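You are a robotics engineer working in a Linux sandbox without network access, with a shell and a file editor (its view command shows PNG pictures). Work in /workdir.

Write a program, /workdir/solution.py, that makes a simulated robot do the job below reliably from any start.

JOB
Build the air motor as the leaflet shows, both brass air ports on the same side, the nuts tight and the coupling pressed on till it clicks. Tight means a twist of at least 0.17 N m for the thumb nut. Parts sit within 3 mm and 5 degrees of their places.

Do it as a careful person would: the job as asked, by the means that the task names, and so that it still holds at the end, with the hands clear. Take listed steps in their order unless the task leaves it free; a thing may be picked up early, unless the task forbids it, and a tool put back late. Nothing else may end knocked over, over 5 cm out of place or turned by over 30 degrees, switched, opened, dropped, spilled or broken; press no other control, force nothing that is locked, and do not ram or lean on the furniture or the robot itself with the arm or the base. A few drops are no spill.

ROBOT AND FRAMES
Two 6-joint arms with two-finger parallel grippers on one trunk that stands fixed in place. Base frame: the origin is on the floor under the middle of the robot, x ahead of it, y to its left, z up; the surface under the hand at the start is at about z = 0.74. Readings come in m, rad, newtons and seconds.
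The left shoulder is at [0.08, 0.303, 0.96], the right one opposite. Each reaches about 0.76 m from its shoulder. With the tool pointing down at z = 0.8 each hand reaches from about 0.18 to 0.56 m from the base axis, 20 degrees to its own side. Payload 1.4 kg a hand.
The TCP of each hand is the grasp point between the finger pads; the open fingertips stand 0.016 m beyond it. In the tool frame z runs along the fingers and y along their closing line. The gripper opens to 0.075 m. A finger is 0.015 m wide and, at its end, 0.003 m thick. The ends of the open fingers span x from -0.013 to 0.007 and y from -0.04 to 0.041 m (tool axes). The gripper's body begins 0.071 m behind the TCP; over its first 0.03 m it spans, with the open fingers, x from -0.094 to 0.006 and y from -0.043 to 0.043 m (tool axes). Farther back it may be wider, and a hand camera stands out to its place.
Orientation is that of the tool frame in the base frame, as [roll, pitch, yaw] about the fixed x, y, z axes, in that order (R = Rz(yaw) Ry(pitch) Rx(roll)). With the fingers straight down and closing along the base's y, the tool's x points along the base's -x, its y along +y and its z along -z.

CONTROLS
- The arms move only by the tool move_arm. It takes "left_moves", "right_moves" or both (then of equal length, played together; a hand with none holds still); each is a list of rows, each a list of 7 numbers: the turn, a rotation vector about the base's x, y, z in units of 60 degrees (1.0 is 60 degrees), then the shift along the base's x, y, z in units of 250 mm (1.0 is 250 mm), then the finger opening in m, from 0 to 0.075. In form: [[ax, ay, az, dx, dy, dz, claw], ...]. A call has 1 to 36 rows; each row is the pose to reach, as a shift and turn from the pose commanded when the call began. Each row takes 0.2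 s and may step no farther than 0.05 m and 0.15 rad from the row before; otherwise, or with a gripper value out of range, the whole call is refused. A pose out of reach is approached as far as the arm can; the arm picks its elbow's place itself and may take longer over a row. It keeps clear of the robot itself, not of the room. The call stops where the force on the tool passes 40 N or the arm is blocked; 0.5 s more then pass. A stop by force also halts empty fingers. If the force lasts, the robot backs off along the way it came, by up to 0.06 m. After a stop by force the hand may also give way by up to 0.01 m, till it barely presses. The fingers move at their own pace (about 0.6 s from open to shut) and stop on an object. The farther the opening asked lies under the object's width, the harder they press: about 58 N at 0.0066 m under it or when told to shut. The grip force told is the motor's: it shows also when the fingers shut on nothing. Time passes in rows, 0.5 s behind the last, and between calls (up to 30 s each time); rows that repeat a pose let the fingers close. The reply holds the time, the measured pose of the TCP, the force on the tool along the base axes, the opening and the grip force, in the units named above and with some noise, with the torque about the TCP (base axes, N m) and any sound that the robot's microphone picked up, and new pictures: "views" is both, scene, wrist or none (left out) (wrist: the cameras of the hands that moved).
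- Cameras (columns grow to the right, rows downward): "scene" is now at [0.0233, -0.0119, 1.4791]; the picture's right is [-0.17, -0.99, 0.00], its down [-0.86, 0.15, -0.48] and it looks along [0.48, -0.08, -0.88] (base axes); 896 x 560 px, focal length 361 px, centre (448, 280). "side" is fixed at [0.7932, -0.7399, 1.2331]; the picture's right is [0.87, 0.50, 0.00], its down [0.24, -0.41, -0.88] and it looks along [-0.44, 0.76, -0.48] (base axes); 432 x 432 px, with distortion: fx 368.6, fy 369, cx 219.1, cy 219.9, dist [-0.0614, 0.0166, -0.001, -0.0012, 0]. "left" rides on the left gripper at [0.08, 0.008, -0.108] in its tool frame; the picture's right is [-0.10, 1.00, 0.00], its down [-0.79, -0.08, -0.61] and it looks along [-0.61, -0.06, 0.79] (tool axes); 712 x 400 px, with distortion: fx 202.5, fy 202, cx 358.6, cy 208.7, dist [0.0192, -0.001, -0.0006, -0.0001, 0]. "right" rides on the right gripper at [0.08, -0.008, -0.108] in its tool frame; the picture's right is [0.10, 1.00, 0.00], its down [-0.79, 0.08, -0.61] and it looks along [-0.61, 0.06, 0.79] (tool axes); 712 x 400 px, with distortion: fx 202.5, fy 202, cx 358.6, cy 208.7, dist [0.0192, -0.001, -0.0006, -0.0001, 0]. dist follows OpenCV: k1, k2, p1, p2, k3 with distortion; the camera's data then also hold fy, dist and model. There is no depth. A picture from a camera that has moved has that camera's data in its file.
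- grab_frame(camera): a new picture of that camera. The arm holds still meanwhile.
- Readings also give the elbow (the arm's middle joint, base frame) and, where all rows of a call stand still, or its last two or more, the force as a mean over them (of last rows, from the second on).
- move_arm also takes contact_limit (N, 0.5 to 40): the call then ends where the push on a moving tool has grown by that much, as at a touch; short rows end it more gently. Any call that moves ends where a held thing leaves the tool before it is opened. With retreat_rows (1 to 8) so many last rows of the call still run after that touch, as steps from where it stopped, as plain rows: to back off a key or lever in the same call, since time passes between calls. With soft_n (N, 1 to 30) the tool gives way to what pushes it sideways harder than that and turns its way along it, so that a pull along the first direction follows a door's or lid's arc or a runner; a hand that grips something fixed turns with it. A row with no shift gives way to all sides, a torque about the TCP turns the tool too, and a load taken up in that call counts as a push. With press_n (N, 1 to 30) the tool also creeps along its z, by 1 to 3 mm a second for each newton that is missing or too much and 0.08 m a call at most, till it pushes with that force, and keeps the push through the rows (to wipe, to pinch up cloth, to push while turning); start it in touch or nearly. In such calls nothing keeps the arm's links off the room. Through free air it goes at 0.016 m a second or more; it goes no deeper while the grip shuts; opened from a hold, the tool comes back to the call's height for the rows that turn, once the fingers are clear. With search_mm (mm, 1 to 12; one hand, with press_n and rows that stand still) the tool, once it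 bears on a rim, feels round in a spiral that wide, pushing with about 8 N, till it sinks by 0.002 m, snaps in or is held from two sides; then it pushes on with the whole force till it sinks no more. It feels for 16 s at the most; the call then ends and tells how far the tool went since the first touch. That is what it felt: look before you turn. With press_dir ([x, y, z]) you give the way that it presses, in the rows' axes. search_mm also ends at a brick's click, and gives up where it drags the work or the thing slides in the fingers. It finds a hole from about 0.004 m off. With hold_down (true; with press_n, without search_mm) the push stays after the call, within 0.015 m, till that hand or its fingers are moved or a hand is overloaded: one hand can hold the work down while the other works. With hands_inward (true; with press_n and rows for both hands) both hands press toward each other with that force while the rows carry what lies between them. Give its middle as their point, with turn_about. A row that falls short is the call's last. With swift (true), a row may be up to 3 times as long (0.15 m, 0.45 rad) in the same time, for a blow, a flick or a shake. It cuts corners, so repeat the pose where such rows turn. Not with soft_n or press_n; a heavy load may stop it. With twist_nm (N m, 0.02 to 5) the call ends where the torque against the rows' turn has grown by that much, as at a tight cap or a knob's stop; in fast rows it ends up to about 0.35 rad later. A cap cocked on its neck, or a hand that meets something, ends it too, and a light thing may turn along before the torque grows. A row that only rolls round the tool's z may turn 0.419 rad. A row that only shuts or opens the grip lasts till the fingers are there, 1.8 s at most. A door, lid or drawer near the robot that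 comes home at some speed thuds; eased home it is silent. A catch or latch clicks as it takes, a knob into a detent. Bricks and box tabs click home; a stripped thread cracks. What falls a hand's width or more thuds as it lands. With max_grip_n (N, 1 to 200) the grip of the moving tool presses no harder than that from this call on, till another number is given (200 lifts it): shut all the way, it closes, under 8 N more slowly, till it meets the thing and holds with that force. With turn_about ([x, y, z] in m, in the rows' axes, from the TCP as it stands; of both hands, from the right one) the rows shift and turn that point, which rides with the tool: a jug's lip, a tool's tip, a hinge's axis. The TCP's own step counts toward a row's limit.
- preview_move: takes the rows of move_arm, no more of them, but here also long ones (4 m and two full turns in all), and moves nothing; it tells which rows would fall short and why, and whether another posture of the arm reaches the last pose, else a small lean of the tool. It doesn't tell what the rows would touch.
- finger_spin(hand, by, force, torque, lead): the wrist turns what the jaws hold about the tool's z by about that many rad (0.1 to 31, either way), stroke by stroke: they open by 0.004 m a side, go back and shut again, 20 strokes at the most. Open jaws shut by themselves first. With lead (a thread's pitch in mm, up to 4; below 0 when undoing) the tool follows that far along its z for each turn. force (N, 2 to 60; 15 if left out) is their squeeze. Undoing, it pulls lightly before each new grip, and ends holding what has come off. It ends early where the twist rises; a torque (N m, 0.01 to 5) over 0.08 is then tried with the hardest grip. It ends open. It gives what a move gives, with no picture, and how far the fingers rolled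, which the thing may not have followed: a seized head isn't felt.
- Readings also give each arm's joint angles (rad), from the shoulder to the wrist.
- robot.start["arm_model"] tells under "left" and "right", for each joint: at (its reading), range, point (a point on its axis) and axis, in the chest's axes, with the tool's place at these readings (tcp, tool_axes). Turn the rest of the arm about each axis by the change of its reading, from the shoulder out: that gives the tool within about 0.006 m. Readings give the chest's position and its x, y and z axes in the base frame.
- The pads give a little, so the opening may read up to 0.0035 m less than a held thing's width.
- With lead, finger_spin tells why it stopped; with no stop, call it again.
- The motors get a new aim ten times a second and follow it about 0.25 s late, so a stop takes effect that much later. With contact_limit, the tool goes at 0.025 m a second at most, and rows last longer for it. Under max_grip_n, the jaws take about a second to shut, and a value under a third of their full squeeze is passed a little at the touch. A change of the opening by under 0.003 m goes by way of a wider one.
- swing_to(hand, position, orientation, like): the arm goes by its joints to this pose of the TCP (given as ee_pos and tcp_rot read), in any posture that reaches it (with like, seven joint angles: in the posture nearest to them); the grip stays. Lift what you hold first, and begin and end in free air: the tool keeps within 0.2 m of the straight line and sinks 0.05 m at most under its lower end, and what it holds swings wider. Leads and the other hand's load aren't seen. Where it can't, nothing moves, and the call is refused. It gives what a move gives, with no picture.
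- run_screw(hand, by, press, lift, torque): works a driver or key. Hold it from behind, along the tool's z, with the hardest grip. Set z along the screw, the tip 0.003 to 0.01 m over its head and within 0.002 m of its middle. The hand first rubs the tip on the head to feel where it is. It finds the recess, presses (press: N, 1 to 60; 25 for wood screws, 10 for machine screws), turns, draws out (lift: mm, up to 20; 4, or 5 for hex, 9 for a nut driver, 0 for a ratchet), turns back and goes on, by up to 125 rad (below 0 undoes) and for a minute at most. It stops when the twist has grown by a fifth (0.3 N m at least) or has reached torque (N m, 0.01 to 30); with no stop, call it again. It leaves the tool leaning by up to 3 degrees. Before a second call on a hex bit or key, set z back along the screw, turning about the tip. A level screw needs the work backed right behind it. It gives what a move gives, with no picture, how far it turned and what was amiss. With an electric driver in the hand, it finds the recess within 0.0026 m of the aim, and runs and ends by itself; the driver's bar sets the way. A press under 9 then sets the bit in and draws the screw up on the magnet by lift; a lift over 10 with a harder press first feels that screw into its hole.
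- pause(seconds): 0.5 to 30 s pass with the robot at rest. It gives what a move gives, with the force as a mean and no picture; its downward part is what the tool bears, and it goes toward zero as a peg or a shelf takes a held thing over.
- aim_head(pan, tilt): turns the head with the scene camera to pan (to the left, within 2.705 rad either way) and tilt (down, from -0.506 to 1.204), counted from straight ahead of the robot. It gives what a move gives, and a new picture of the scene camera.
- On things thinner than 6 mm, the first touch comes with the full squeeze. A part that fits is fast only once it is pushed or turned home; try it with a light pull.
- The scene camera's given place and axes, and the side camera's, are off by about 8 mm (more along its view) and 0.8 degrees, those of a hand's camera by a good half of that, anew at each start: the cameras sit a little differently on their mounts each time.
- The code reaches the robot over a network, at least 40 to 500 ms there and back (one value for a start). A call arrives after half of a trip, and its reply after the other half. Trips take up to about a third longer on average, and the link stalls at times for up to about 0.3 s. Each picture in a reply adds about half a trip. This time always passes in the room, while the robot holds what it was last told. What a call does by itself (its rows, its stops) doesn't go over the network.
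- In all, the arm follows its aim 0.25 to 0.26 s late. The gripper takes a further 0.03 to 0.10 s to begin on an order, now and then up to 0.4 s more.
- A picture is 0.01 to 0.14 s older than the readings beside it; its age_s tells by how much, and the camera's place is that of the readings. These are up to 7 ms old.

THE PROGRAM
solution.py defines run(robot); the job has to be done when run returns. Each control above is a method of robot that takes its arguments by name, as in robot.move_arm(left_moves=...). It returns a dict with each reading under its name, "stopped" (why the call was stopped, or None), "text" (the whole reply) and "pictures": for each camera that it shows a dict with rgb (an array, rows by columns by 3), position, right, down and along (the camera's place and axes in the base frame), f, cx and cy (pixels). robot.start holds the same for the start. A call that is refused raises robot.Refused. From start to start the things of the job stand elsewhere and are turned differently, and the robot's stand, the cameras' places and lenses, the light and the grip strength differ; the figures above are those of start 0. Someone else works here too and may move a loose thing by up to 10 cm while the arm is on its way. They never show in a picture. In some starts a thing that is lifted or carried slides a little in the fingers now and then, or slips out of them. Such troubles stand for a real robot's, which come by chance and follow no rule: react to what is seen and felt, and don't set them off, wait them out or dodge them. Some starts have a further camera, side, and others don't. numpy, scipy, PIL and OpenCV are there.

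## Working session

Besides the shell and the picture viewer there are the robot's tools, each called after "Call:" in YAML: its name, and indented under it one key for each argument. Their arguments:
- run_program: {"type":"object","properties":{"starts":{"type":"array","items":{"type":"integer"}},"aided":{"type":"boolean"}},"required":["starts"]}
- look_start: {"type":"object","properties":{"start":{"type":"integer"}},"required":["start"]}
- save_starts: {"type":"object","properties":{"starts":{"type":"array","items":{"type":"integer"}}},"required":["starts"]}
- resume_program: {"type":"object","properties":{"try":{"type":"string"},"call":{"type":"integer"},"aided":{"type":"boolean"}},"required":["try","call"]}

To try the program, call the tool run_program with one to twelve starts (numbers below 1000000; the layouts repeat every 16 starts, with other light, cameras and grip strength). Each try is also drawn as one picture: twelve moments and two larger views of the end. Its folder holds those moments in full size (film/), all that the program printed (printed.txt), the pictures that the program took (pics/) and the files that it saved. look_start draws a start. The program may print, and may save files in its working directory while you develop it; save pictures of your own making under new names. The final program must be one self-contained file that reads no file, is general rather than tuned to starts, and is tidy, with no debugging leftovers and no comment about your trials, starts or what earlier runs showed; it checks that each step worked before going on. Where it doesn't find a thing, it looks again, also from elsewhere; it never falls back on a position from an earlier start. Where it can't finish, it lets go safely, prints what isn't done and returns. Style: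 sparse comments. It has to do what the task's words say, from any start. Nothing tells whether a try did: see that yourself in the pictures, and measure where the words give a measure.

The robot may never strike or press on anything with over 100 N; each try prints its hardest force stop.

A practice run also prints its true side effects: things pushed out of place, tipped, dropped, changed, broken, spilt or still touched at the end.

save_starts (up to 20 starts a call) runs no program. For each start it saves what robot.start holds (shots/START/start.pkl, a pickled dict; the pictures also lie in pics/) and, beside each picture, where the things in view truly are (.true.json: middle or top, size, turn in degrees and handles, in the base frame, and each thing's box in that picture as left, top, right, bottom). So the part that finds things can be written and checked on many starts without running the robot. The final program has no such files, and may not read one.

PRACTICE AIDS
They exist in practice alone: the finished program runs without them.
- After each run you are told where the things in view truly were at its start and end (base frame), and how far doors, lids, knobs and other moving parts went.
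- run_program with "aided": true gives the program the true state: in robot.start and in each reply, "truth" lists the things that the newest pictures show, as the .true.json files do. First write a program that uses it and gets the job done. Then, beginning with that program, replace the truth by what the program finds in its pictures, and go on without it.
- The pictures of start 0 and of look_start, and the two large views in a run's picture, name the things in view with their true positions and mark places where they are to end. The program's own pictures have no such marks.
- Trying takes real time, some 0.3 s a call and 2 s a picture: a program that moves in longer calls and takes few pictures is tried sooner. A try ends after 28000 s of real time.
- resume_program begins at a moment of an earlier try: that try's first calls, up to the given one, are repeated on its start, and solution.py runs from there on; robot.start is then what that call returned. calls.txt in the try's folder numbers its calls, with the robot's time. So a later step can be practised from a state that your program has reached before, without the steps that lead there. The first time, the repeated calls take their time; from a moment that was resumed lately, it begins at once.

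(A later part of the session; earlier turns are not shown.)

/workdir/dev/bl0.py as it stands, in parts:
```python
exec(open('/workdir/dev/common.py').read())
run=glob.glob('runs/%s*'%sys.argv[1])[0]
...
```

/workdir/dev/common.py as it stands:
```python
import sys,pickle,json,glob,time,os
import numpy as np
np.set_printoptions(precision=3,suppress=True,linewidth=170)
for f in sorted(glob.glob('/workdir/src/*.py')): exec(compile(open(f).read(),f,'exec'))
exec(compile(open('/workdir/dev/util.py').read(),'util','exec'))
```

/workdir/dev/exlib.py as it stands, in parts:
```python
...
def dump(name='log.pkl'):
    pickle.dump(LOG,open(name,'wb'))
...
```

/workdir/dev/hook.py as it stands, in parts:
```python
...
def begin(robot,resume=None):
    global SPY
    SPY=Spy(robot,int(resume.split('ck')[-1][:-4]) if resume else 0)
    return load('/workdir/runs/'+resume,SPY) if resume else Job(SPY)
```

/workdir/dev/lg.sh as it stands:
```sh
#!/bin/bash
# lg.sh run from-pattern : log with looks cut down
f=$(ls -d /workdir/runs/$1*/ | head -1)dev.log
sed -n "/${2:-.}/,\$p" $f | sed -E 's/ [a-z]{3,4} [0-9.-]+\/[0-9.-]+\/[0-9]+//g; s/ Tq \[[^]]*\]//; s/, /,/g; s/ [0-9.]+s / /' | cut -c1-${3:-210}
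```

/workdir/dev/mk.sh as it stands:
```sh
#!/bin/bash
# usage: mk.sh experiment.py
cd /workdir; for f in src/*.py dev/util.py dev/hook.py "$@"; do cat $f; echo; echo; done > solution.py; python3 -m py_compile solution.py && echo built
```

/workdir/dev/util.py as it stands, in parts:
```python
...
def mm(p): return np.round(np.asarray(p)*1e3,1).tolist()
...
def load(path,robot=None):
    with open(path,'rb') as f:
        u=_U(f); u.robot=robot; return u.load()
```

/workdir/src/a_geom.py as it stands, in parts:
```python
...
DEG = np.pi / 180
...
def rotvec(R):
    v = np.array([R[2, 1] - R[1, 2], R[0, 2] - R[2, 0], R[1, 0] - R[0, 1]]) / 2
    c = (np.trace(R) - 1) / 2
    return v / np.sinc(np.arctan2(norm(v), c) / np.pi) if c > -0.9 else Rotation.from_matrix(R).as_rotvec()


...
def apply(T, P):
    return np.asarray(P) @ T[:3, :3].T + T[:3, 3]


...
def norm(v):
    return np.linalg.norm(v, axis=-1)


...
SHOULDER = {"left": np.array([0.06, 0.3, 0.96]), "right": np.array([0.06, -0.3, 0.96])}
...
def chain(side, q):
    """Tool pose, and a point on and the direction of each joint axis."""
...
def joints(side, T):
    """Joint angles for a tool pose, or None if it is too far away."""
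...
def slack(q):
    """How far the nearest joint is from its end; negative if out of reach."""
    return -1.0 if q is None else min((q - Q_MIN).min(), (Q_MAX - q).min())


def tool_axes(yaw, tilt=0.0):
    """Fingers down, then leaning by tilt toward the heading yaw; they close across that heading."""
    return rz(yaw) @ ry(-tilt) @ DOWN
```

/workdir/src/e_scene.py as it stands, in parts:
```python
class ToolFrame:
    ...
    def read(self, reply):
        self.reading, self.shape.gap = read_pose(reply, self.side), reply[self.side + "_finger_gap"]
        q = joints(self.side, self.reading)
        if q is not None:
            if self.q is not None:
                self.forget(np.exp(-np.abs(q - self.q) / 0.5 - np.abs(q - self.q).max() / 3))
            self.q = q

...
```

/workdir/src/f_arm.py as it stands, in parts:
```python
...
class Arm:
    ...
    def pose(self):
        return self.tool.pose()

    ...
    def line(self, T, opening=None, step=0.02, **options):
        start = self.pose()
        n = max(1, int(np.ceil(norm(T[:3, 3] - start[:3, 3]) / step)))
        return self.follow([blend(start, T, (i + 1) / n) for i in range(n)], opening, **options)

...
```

```bash
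cd /workdir; dev/lg.sh 015 . 200
```

```text
  25    0.0 PLAN bearing left 1.78 [525.3,145.8,786.6] yaw 74.0 lean 180.0 [280.1,-40.1,772.5] yaw 129.8 lean 180.0
  28   46.7   look l bear* 0.61/0.48/3  | dbea [1.3,-0.9,-0.8,0.4,0.1,-0.2] Ebe[0.5,-0.1,0.0] z26-34
  31   50.4   look l bear* 0.65/0.45/0  | dbea [1.2,0.0,0.6,0.2,0.1,-0.1] Ebe[0.6,-0.0,-0.0] z26-34
  33   53.9   at grip [0.1,-0.0,-0.5]
  34   53.9   look l bear* 0.62/0.45/0  | dbea [0.2,-0.1,0.1,-0.0,-0.0,-0.1] Ebe[0.6,-0.0,-0.0] z26-34
  35   56.0 closed 0.0246 54.7
  36   57.5   lifted bearing [1.5,-0.9,5.1] read-cmd [-1.8,0.9,-5.8] F [0.0,0.3,-1.5] gap 0.0246
  37   57.5   look l bear* 0.74/0.43/1  | dbea [0.2,-0.2,0.1,-0.0,0.0,0.1] Ebe[0.5,0.3,0.1] z46-54
  39   61.6   look l bear* 0.79/0.51/0 base* 0.77/0.73/2  | dbea [0.1,0.0,-0.1,-0.0,0.1,-0.0] Ebe[-0.5,-0.3,0.8] z93-102 Eba[0.1,0.1,0.0] z0-82 y-0
  39   61.6 CHECKPOINT 39 held
  43   67.0   look l base* 0.74/0.40/3 bear* 0.66/0.31/0  | dbea [0.0,0.1,-0.0,-0.5,0.2,-0.0] Ebe[-0.0,0.2,-0.7] z21-29 Eba[-0.1,0.3,0.0] z0-82 y-0
  45   70.8    TRIAL (0,0) twist above [-0.5,-0.2,8.7,-0.1,0.0,0.1] read-cmd [0.6,0.3,0.7] F [0.6,-0.5,-0.2] gap 0.0246
  46   72.5    down [1.0,-0.6,6.3,-0.2,-0.4,0.1] read-cmd [1.3,-0.8,2.9] F [0.3,0.2,1.3] gap 0.0246
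  47   75.4    twist 2 [-0.3,0.6,3.0,0.3,-0.1,-0.4] read-cmd [2.3,-1.9,2.7] F [-0.1,0.5,0.5] gap 0.0246
  48   78.3    twist 4 [-0.3,1.1,2.9,0.1,-0.1,-0.5] read-cmd [4.0,-4.1,7.1] F [-1.0,1.1,2.2] gap 0.0246
  49   78.3   look l base* 0.70/0.37/1 bear* 0.65/0.27/0  | dbea [-0.1,-0.0,0.0,-0.3,-0.2,0.0] Ebe[-0.3,0.2,-0.7] z12-20 Eba[-0.3,0.2,0.0] z0-82 y-0
  49   78.3    seen [0.2,0.1,3.3,-0.1,-0.3,-0.8] read-cmd [4.0,-4.1,7.1] F [-1.0,1.1,2.2] gap 0.0246
  53   83.2   look l base* 0.70/0.41/1 bear* 0.64/0.29/0  | dbea [-0.0,-0.1,0.0,-0.1,-0.1,-0.0] Ebe[-0.3,0.2,-0.7] z22-30 Eba[-0.5,0.3,0.0] z0-82 y-0
  55   86.7    TRIAL (0,0) circle above [-0.5,0.3,9.1,-0.1,-0.3,-0.3] read-cmd [0.1,0.0,1.6] F [-0.5,-0.2,-0.2] gap 0.0246
  56   88.6    down [0.4,0.1,5.2,-0.1,-0.4,-0.3] read-cmd [0.6,-0.4,2.5] F [0.1,0.5,0.4] gap 0.0246
  57   92.3    circle 2 [-0.2,0.3,3.4,0.1,0.0,0.2] read-cmd [1.7,-2.5,3.1] F [0.0,0.4,1.1] gap 0.0246
  58   96.0    circle 4 [-0.3,-0.0,3.2,-0.2,-0.1,0.0] read-cmd [2.8,-5.2,7.3] F [-0.2,-0.9,1.8] gap 0.0246
  59   96.0   look l base* 0.67/0.37/1 bear* 0.60/0.26/0  | dbea [-0.0,0.0,0.0,-0.3,-0.2,-0.0] Ebe[-0.9,0.4,-0.9] z12-20 Eba[-0.8,0.5,0.0] z0-82 y-0
  59   96.0    seen [0.1,-0.2,3.1,-0.5,-0.3,0.2] read-cmd [2.8,-5.2,7.3] F [-0.2,-0.9,1.8] gap 0.0246
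  63  101.1   look l base* 0.72/0.40/1 bear* 0.65/0.28/0  | dbea [-0.0,-0.0,0.1,0.0,-0.0,-0.0] Ebe[-0.7,0.4,-0.0] z21-29 Eba[-0.9,0.3,0.0] z0-82 y-0
  65  104.7    TRIAL (0,0) tilt above [-0.6,0.1,9.5,-0.2,-0.1,0.0] read-cmd [0.3,0.1,2.3] F [-0.3,1.6,0.5] gap 0.0246
  66  106.6    down [0.1,-0.1,4.7,-0.2,-0.2,0.0] read-cmd [0.5,-0.2,2.4] F [-1.1,-0.4,0.5] gap 0.0246
  67  110.3    tilt 2 [-0.4,0.4,3.3,-0.0,-0.2,0.2] read-cmd [1.6,-2.2,3.0] F [-1.2,0.9,0.4] gap 0.0246
  68  114.0    tilt 4 [-0.4,0.5,3.1,-0.1,-0.0,0.0] read-cmd [3.1,-4.6,7.3] F [-1.6,1.0,3.0] gap 0.0246
  69  114.0   look l base* 0.70/0.37/0 bear* 0.60/0.26/0  | dbea [-0.0,-0.0,0.0,-0.3,0.1,0.0] Ebe[-1.0,0.4,-0.5] z12-20 Eba[-0.9,0.4,0.0] z0-82 y-0
  69  114.0    seen [0.0,-0.0,3.5,-0.4,-0.1,-0.0] read-cmd [3.1,-4.6,7.3] F [-1.6,1.0,3.0] gap 0.0246
  73  118.9   look l base* 0.74/0.40/1 bear* 0.66/0.27/0  | dbea [-0.1,-0.0,0.1,-0.0,-0.0,-0.0] Ebe[-0.4,0.4,0.1] z20-29 Eba[-1.0,0.4,0.0] z0-82 y-0
  75  122.4    TRIAL (0.8,0) twist above [1.0,0.0,9.2,-0.2,-0.1,0.2] read-cmd [1.1,-0.3,1.7] F [2.1,-2.8,0.1] gap 0.0246
  76  124.3    down [1.0,-0.3,6.1,-0.2,-0.2,0.3] read-cmd [1.0,-0.6,3.5] F [-0.3,-0.2,0.3] gap 0.0246
  77  127.2    twist 2 [0.1,0.6,3.7,0.3,-0.1,-0.2] read-cmd [2.1,-2.0,3.3] F [1.1,-1.4,1.3] gap 0.0246
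  78  130.1    twist 4 [-0.2,0.5,3.3,0.0,0.1,-0.5] read-cmd [3.3,-4.4,7.5] F [-0.3,0.6,2.7] gap 0.0246
  79  130.1   look l base* 0.68/0.37/1 bear* 0.61/0.27/0  | dbea [-0.0,0.0,-0.0,-0.2,0.2,0.0] Ebe[-1.2,0.5,-0.6] z12-20 Eba[-1.0,0.6,0.0] z0-82 y-0
  79  130.1    seen [0.0,-0.2,3.4,-0.2,0.2,-0.6] read-cmd [3.3,-4.4,7.5] F [-0.3,0.6,2.7] gap 0.0246
  83  135.1   look l base* 0.72/0.38/1 bear* 0.65/0.29/0  | dbea [0.1,-0.1,-0.0,-0.6,0.5,0.0] Ebe[-1.1,-0.2,-0.4] z21-29 Eba[-1.2,0.5,0.0] z0-82 y0
  85  138.7    TRIAL (-0.8,0) twist above [-1.2,0.6,8.6,-0.5,0.0,-0.1] read-cmd [0.9,1.1,1.2] F [-0.6,1.4,0.4] gap 0.0246
  86  140.5    down [-1.1,0.3,7.6,-0.5,0.0,-0.1] read-cmd [0.9,1.1,4.8] F [-1.3,0.7,1.1] gap 0.0246
  87  143.4    twist 2 [-0.2,0.3,3.9,0.1,-0.3,-0.5] read-cmd [2.8,-1.9,3.5] F [-0.2,0.3,1.0] gap 0.0246
  88  146.3    twist 4 [-0.3,-0.3,3.7,0.1,-0.2,-0.5] read-cmd [3.9,-5.0,7.9] F [1.7,-2.9,2.3] gap 0.0246
  89  146.3   look l base* 0.68/0.37/1 bear* 0.64/0.29/0  | dbea [0.0,-0.1,0.0,-0.6,0.2,0.0] Ebe[-0.6,-0.7,-0.2] z12-21 Eba[-1.5,0.5,0.0] z0-82 y0
  89  146.3    seen [0.1,-0.2,3.7,-0.5,0.0,-0.6] read-cmd [3.9,-5.0,7.9] F [1.7,-2.9,2.3] gap 0.0246
  93  151.4   look l base* 0.73/0.41/1 bear* 0.69/0.33/0  | dbea [-0.0,-0.0,0.0,-0.6,0.6,-0.0] Ebe[-0.8,-0.2,-0.8] z22-31 Eba[-1.2,0.8,0.0] z0-82 y0
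  95  154.8    TRIAL (0,0.8) circle above [-0.5,1.2,9.3,-0.2,0.0,-0.0] read-cmd [0.6,0.2,1.1] F [-1.5,2.2,0.8] gap 0.0246
  96  156.7    down [1.0,0.1,6.5,-0.4,-0.2,-0.1] read-cmd [1.1,-1.1,3.2] F [0.8,0.5,0.5] gap 0.0246
  97  160.4    circle 2 [-0.2,-0.7,3.9,-0.4,-0.1,0.0] read-cmd [1.2,-3.5,3.5] F [-0.7,1.5,1.4] gap 0.0246
  98  164.1    circle 4 [-0.4,-0.6,3.7,-0.4,-0.0,0.0] read-cmd [2.7,-5.9,7.8] F [-0.8,0.3,2.8] gap 0.0246
  99  164.1   look l base* 0.71/0.37/1 bear* 0.69/0.31/0  | dbea [0.0,0.0,-0.0,-0.4,0.1,0.0] Ebe[-0.6,-0.7,0.1] z12-21 Eba[-1.5,0.6,0.1] z0-82 y0
  99  164.1    seen [0.2,-0.2,4.0,-0.7,-0.0,-0.0] read-cmd [2.7,-5.9,7.8] F [-0.8,0.3,2.8] gap 0.0246
 103  168.9   look l base* 0.73/0.39/0 bear* 0.66/0.34/0  | dbea [0.1,-0.0,-0.1,0.0,0.1,0.0] Ebe[-1.2,-0.5,-0.3] z20-30 Eba[-1.5,-0.3,0.1] z0-82 y0
 105  172.2    TRIAL (0,-0.8) circle above [-1.3,-0.7,9.4,-0.2,0.3,0.1] read-cmd [-0.4,0.1,1.6] F [-0.1,0.7,0.0] gap 0.0246
 106  174.2    down [0.9,-0.4,6.7,-0.1,-0.1,0.1] read-cmd [1.0,-0.4,3.9] F [0.0,0.6,0.5] gap 0.0246
 107  177.9    circle 2 [0.2,-0.1,4.4,-0.1,0.0,-0.0] read-cmd [2.1,-2.2,4.0] F [-0.3,0.5,2.0] gap 0.0246
 108  181.6    circle 4 [0.2,-0.1,4.1,-0.1,0.0,-0.0] read-cmd [3.8,-4.7,8.3] F [-0.3,0.4,3.7] gap 0.0246
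 109  181.6   look l base* 0.75/0.37/0 bear* 0.68/0.32/0  | dbea [0.0,-0.0,-0.1,-0.1,0.2,0.0] Ebe[-0.4,-0.8,-0.7] z12-21 Eba[-1.4,-0.4,0.1] z0-82 y0
 109  181.6    seen [0.3,-0.4,4.2,-0.3,0.1,-0.1] read-cmd [3.8,-4.7,8.3] F [-0.3,0.4,3.7] gap 0.0246
```

```bash
cd /workdir; cat > dev/t9.py <<'EOF'
def run(robot):
    job=begin(robot); arm=job.right; rng=np.random.default_rng(0); out=[]
    while len(out)<450:
        T=pose(tool_axes(rng.uniform(-110,130)*DEG,rng.uniform(-15,60)*DEG),[rng.uniform(0.2,0.36),rng.uniform(-0.4,0.2),rng.uniform(0.76,0.95)])
        q=joints('right',T)
        if slack(q)<0.03: continue
        W=chain('right',q)[1][3]
        if W[0]>0.26: continue
        row=[*(rotvec(T[:3,:3]@arm.command[:3,:3].T)/(60*DEG)).tolist(),*((T[:3,3]-arm.command[:3,3])/0.25).tolist(),0.05]
        try: t=robot.preview_move(right_moves=[row])['text']
        except robot.Refused as e: t='REF '+str(e)
        out.append((T,q,t))
    pickle.dump(out,open('prev.pkl','wb'))
EOF
dev/mk.sh dev/t9.py
```

```text
built
```

Call:
run_program:
  starts: [12]
  aided: true

```text
start 12: the program ran to its end; ended at 77 s after 450 calls; force stops 0; side effects: none; picture: runs/016_start12/film.png
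truly, at the start (base frame, m): motor base middle [0.499, 0.009, 0.781], turned -44.0 degrees; motor cylinder middle [0.289, 0.104, 0.76], turned 127.0 degrees; slotted rotor middle [0.39, 0.257, 0.779], turned -169.0 degrees; end plate middle [0.421, -0.207, 0.747], turned -56.0 degrees; ball bearing middle [0.525, 0.195, 0.77], turned -90.0 degrees; ball bearing middle [0.525, 0.146, 0.77], turned -91.0 degrees; fibre vane middle [0.52, -0.15, 0.765], turned 0.0 degrees; fibre vane middle [0.52, -0.19, 0.765], turned 0.0 degrees; fibre vane middle [0.52, -0.23, 0.765], turned 0.0 degrees; fibre vane middle [0.52, -0.27, 0.765], turned 0.0 degrees; thumb nut middle [0.587, -0.023, 0.753], turned 18.0 degrees; thumb nut middle [0.584, -0.184, 0.753], turned -39.0 degrees; drive coupling middle [0.397, 0.091, 0.756], turned 20.0 degrees
truly, at the end (base frame, m): motor base middle [0.499, 0.009, 0.781], turned -44.0 degrees; motor cylinder middle [0.289, 0.104, 0.76], turned 127.0 degrees; slotted rotor middle [0.39, 0.257, 0.779], turned -169.0 degrees; end plate middle [0.421, -0.207, 0.747], turned -56.0 degrees; ball bearing middle [0.525, 0.195, 0.77], turned -90.0 degrees; ball bearing middle [0.525, 0.146, 0.77], turned -91.0 degrees; fibre vane middle [0.52, -0.15, 0.765], turned 0.0 degrees; fibre vane middle [0.52, -0.19, 0.765], turned 0.0 degrees; fibre vane middle [0.52, -0.23, 0.765], turned 0.0 degrees; fibre vane middle [0.52, -0.27, 0.765], turned 0.0 degrees; thumb nut middle [0.587, -0.023, 0.753], turned 18.0 degrees; thumb nut middle [0.584, -0.184, 0.753], turned -39.0 degrees; drive coupling middle [0.397, 0.091, 0.756], turned 20.0 degrees
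```

```bash
cd /workdir; python3 - <<'EOF'
exec(open('/workdir/dev/common.py').read())
import re,collections
D=pickle.load(open(glob.glob('runs/016*/prev.pkl')[0],'rb'))
c=collections.Counter(re.sub(r'[-0-9.]+','#',t)[:330] for _,_,t in D)
for k,v in c.most_common(12): print(v,k)
EOF
```

```text
246 every row is in reach
84 right hand would fall short: row # (row #: the arm would meet the other arm; short by # m and # rad; no clear posture reaches the last pose from here; it does with the tool turned by [#, #, #] rad about the base axes)
73 right hand would fall short: row # (row #: the arm would meet the robot's body; short by # m and # rad; no clear posture reaches the last pose from here; it does with the tool turned by [#, #, #] rad about the base axes)
20 right hand would fall short: row # (row #: the arm would meet the robot's body; short by # m and # rad; no clear posture reaches the last pose from here)
13 right hand would fall short: row # (row #: the arm would meet the other arm; short by # m and # rad; another posture of the arm reaches the last pose)
10 right hand would fall short: row # (row #: the arm would meet the other arm; short by # m and # rad; no clear posture reaches the last pose from here)
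4 right hand would fall short: row # (row #: the arm would meet the robot's body; short by # m and # rad; another posture of the arm reaches the last pose)
```

```bash
cd /workdir; python3 - <<'EOF'
exec(open('/workdir/dev/common.py').read())
D=pickle.load(open(glob.glob('runs/016*/prev.pkl')[0],'rb'))
im=np.full((900,1500,3),255,np.uint8)
def px(p,k): return (int(k*500+80+p[0]*1000),int(450-p[1]*1000))
for T,q,t in D:
    pts=chain('right',q)[1]; col=(0,160,0) if 'every' in t else (255,0,0) if 'other arm' in t else (0,0,255)
    for k,p in enumerate([pts[3],pts[4],T[:3,3]]): cv2.circle(im,px(p,k),3,col,-1)
for k in range(3):
    for x in np.arange(0,0.41,0.1): cv2.line(im,px((x,-.45),k),px((x,.45),k),(200,200,200))
    for y in np.arange(-.4,0.41,0.1): cv2.line(im,px((0,y),k),px((.4,y),k),(200,200,200) if abs(y)>.01 else (0,0,0))
cv2.imwrite('w/a.png',im)
S=pickle.load(open('shots/12/start.pkl','rb')); print(S['left_ee_pos'])
EOF
```

```text
[0.3162, 0.1043, 0.9783]
```

View /workdir/w/a.png

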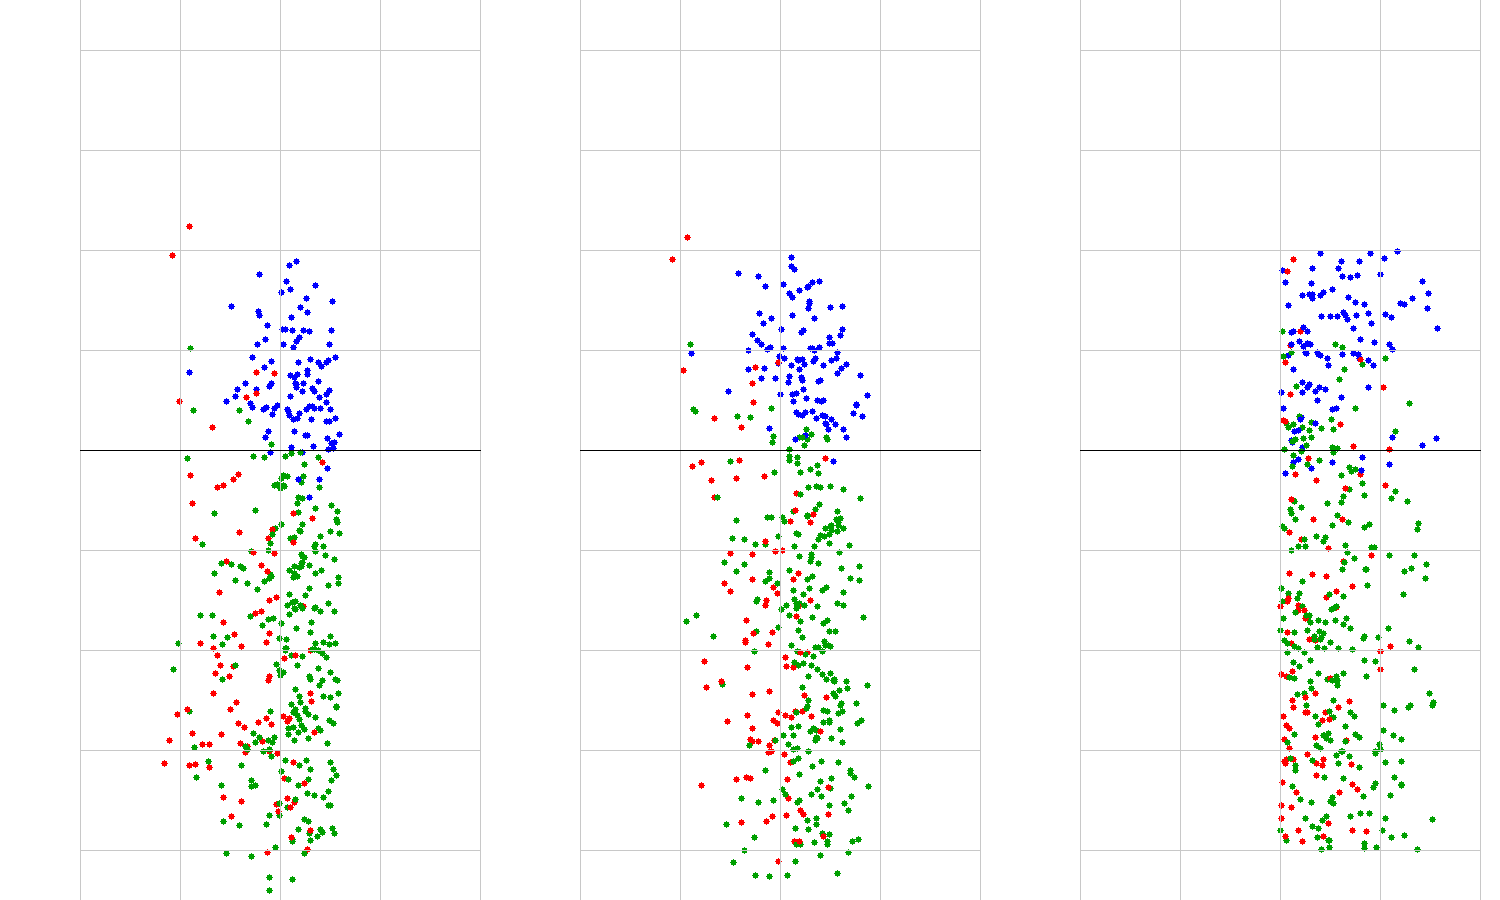

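```bash
cd /workdir; python3 - <<'EOF'
exec(open('/workdir/dev/common.py').read())
import re
D=[d for d in pickle.load(open(glob.glob('runs/016*/prev.pkl')[0],'rb')) if 'other arm' not in d[2]]
Q=np.array([d[1] for d in D])/DEG; bad=np.array(['body' in d[2] for d in D])
im=np.full((1000,1500,3),255,np.uint8)
for k,(a,b) in enumerate([(3,4),(3,5),(4,5),(2,3),(1,2),(0,2)]):
    ox,oy=(k%3)*500+250,(k//3)*500+250
    cx,cy=(100 if a==2 else 0),(100 if b==2 else 0)
    for v in range(-120,121,30): cv2.line(im,(ox+2*v,oy-240),(ox+2*v,oy+240),(220,)*3 if v else (0,0,0)); cv2.line(im,(ox-240,oy+2*v),(ox+240,oy+2*v),(220,)*3 if v else (0,0,0))
    for q,x in zip(Q,bad): cv2.circle(im,(int(ox+2*(q[a]-cx)),int(oy-2*(q[b]-cy))),3,(0,0,255) if x else (0,160,0),-1)
    cv2.putText(im,'q%d vs q%d'%(a,b),(ox-240,oy-225),0,.6,(0,0,0))
cv2.imwrite('w/a.png',im)
EOF
```

```text
(no output)
```

View /workdir/w/a.png

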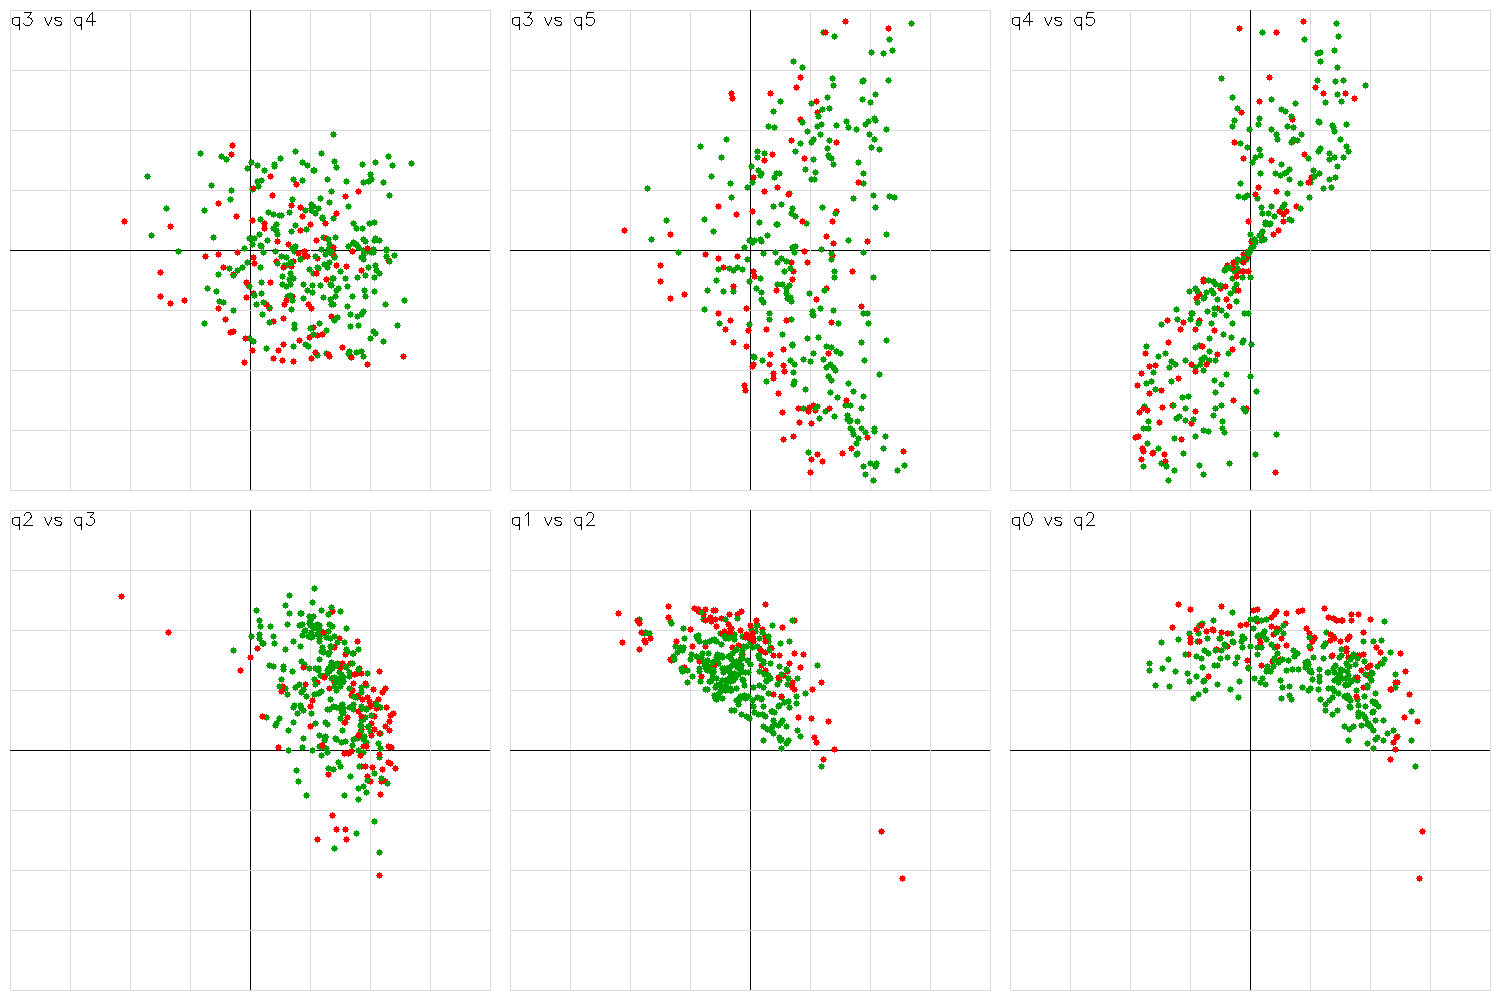

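```bash
cd /workdir; python3 - <<'EOF'
exec(open('/workdir/dev/common.py').read())
import re
D=[d for d in pickle.load(open(glob.glob('runs/016*/prev.pkl')[0],'rb')) if 'other arm' not in d[2] and 'another posture' not in d[2]]
bad=np.array(['body' in d[2] for d in D])
im=np.full((1000,1500,3),255,np.uint8)
for k,P in enumerate([[-0.044,0,-0.085],[-0.044,0,-0.12],[-0.044,0,-0.166]]):
  for (T,q,t),x in zip(D,bad):
    p=apply(T,P); c=(0,0,255) if x else (0,160,0)
    cv2.circle(im,(int(k*500+p[0]*1200),int(480-(p[2]-0.7)*1200)),3,c,-1)
    r=np.hypot(*(p-SHOULDER['right'])[:2]); cv2.circle(im,(int(k*500+r*1200),int(980-(p[2]-0.7)*1200)),3,c,-1)
  for v in np.arange(0,0.41,0.05):
    cv2.line(im,(int(k*500+v*1200),0),(int(k*500+v*1200),1000),(200,)*3 if v else (0,0,0))
    for o in (480,980): cv2.line(im,(0,int(o-v*1200)),(1500,int(o-v*1200)),(200,)*3 if v else (0,0,0))
cv2.imwrite('w/a.png',im)
EOF
```

```text
(no output)
```

View /workdir/w/a.png

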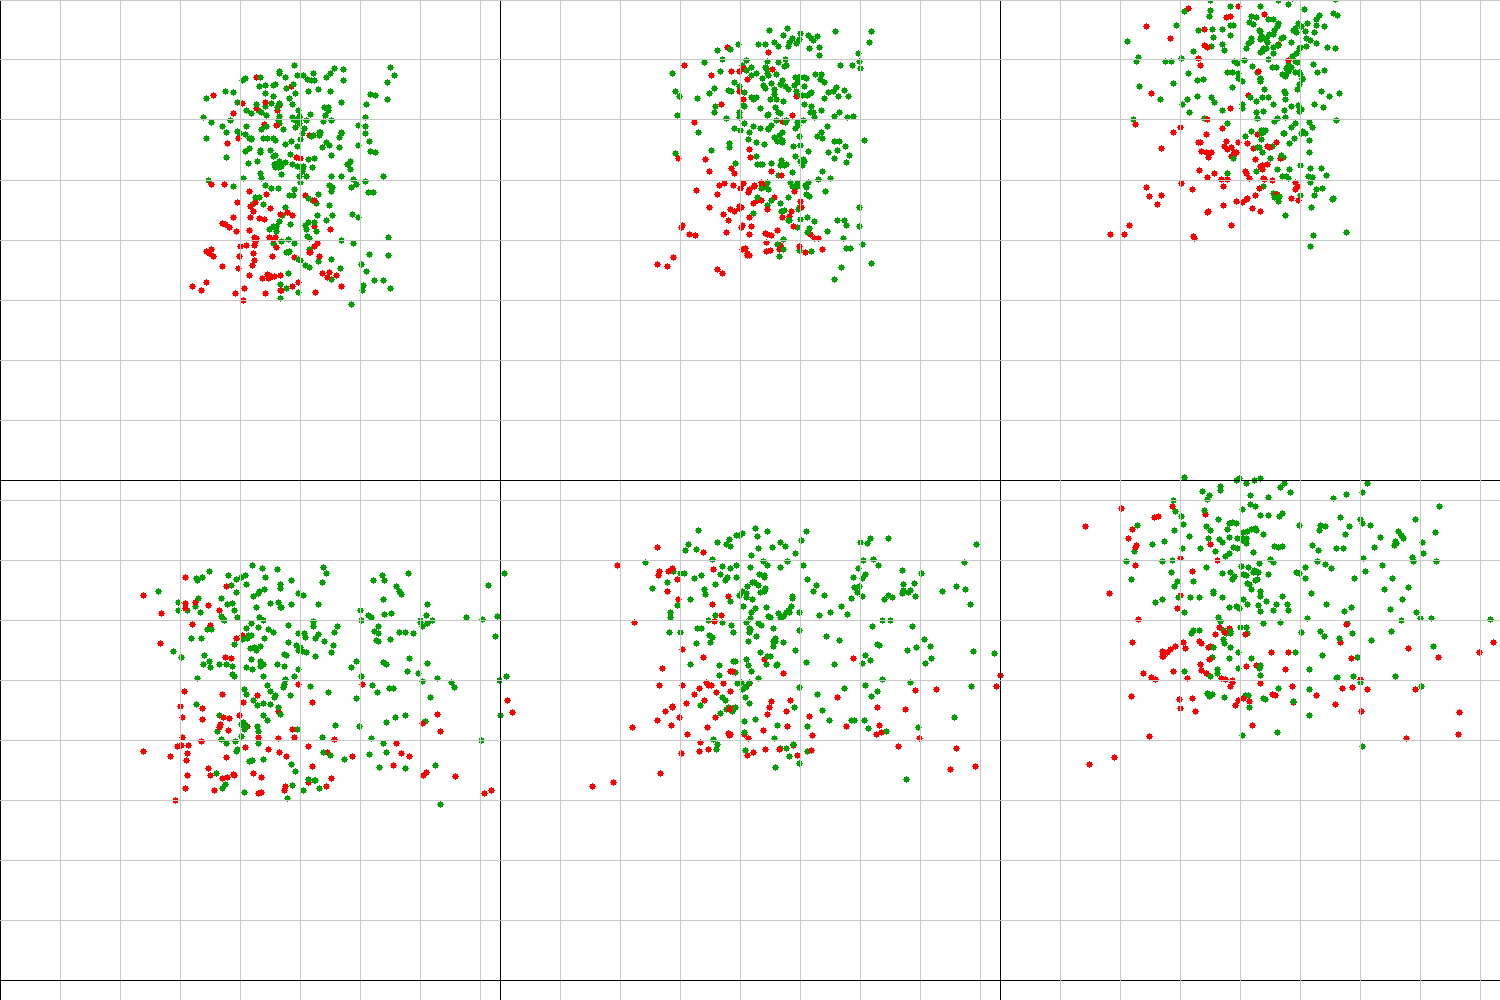

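```bash
cd /workdir; python3 - <<'EOF'
exec(open('/workdir/dev/common.py').read())
import itertools
D=[d for d in pickle.load(open(glob.glob('runs/016*/prev.pkl')[0],'rb')) if 'other arm' not in d[2] and 'another posture' not in d[2]]
bad=np.array(['body' in d[2] for d in D]); Ts=np.array([d[0] for d in D]); print(len(D),bad.sum())
feats={}
for x in np.arange(-0.09,0.1,0.015):
  for z in np.arange(-0.2,0.02,0.015):
    p=Ts[:,:3,:3]@[x,0,z]+Ts[:,:3,3]
    for X in np.arange(0.1,0.27,0.015):
      for Z in np.arange(0.74,0.94,0.02):
        feats['box',round(x,3),round(z,3),round(X,3),round(Z,3)]=np.hypot(np.maximum(p[:,0]-X,0),np.maximum(p[:,2]-Z,0))
    feats['own',round(x,3),round(z,3)]=norm((p-SHOULDER['right'])[:,:2])
    feats['sh',round(x,3),round(z,3)]=norm(p-SHOULDER['right'])
    feats['mast',round(x,3),round(z,3)]=norm(p[:,:2])
left=bad.copy()
for it in range(6):
    best=max(((( (f<np.sort(f[~bad])[0])&left).sum(),np.sort(f[~bad])[0],k) for k,f in feats.items()),key=lambda b:b[0])
    print(best); left&=~(feats[best[2]]<best[1])
for d,l in zip(D,left):
    if l: print(mm(d[0][:3,3]),np.round(d[1]/DEG),d[2][80:200])
EOF
```

```text
339 93
(np.int64(43), np.float64(0.1032180892992011), ('box', np.float64(-0.045), np.float64(-0.095), np.float64(0.13), np.float64(0.86)))
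(np.int64(16), np.float64(0.09807081887591047), ('sh', np.float64(0.075), np.float64(-0.11)))
(np.int64(13), np.float64(0.011677698242158141), ('box', np.float64(0.09), np.float64(-0.095), np.float64(0.145), np.float64(0.84)))
(np.int64(5), np.float64(0.043042176036634607), ('box', np.float64(0.03), np.float64(-0.11), np.float64(0.19), np.float64(0.82)))
(np.int64(4), np.float64(0.03628770083174179), ('box', np.float64(0.075), np.float64(-0.005), np.float64(0.175), np.float64(0.74)))
(np.int64(3), np.float64(0.1644831301059734), ('sh', np.float64(-0.09), np.float64(-0.14)))
[220.9, -349.8, 821.4] [-31.  -4. 148.  48.  27. 114.] short by 0.006 m and 0.035 rad; no clear posture reaches the last pose from here; it does with the tool turned by [-0.15
[221.2, -89.9, 835.1] [ 42. -14. 166. -16.  23.  22.] short by 0.006 m and 0.052 rad; no clear posture reaches the last pose from here; it does with the tool turned by [-0.24
[272.7, -334.1, 816.3] [-22. -13. 159.  11.  27.  48.] short by 0.008 m and 0.035 rad; no clear posture reaches the last pose from here; it does with the tool turned by [-0.22
[206.2, -310.0, 850.1] [-11. -22. 152.  48.  -8. -75.] short by 0.005 m and 0.035 rad; no clear posture reaches the last pose from here)
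[310.7, -196.9, 820.8] [ 40.  -2. 158.  -8. -41. -46.] short by 0.021 m and 0.122 rad; no clear posture reaches the last pose from here; it does with the tool turned by [0.087
[209.2, -123.2, 818.9] [ 53.  16. 127.  41.  -1.  14.] short by 0.009 m and 0.052 rad; no clear posture reaches the last pose from here; it does with the tool turned by [-0.10
[265.8, -38.9, 801.0] [ 54.  14. 136.   2.  -7. -13.] short by 0.008 m and 0.017 rad; no clear posture reaches the last pose from here; it does with the tool turned by [-0.24
[303.0, 62.3, 847.0] [ 70.  37.  95.  40. -53. -79.] short by 0.026 m and 0.087 rad; no clear posture reaches the last pose from here; it does with the tool turned by [0.157
[300.3, -219.9, 854.0] [ 39. -20. 166. -10. -41. -35.] short by 0.011 m and 0.087 rad; no clear posture reaches the last pose from here; it does with the tool turned by [-0.05
```

```bash
cd /workdir; python3 - <<'EOF'
exec(open('/workdir/dev/common.py').read())
from scipy.optimize import minimize
D=[d for d in pickle.load(open(glob.glob('runs/016*/prev.pkl')[0],'rb')) if 'other arm' not in d[2] and 'another posture' not in d[2]]
bad=np.array(['body' in d[2] for d in D]); Ts=np.array([d[0] for d in D])
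def room(v):
    X,Z=v[:2]; out=[]
    for x,z,r,s in v[2:].reshape(-1,4):
        p=Ts[:,:3,:3]@[x,0,z]+Ts[:,:3,3]; a,b=p[:,0]-X,p[:,2]-Z
        out+=[np.hypot(np.maximum(a,0),np.maximum(b,0))+np.minimum(np.maximum(a,b),0)-r, norm(p-SHOULDER['right'])-r-s]
    return np.min(out,0)
def loss(v):
    m=room(v)/0.004; return (3*np.logaddexp(0,m[bad]).sum()+np.logaddexp(0,-m[~bad]).sum())
rng=np.random.default_rng(1); res=[]
for k in range(12):
    v0=np.array([.14,.85,-.045,-.095,.09,.06,.08,-.1,.04,.06,0,-.01,.04,.05])+rng.normal(0,.015,14)
    r=minimize(loss,v0,method='Powell'); res.append((r.fun,r.x))
for f,v in sorted(res,key=lambda r:r[0])[:4]:
    m=room(v); print(round(f,1),np.round(v,3),'missed',np.round(np.sort(m[bad])[-6:]*1e3),'lost',(m[~bad]<0).sum())
EOF
```

```text
52.1 [ 0.137  0.815 -0.104 -0.139  0.094  0.073  0.068 -0.11   0.068  0.035 -0.031 -0.024  0.097 -4.152] missed [-2. -2. -2. -1. -1. -0.] lost 9
52.7 [ 0.151  0.837 -0.105 -0.14   0.08   0.089  0.067 -0.112  0.045  0.056 -0.034 -0.041  0.082 -4.134] missed [-4. -2. -2. -1. -1. -1.] lost 8
54.8 [  0.145   0.825  -0.035  -0.031   0.09    0.058   0.061  -0.111   0.061   0.046  55.946 -46.04  -39.899  -8.455] missed [-2. -2. -2. -1. -1. -1.] lost 12
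54.8 [  0.146   0.826  -0.035  -0.032   0.089   0.059   0.061  -0.111   0.059   0.047  -9.299 -23.493  15.386 -19.765] missed [-3. -2. -2. -1. -1. -0.] lost 12
```

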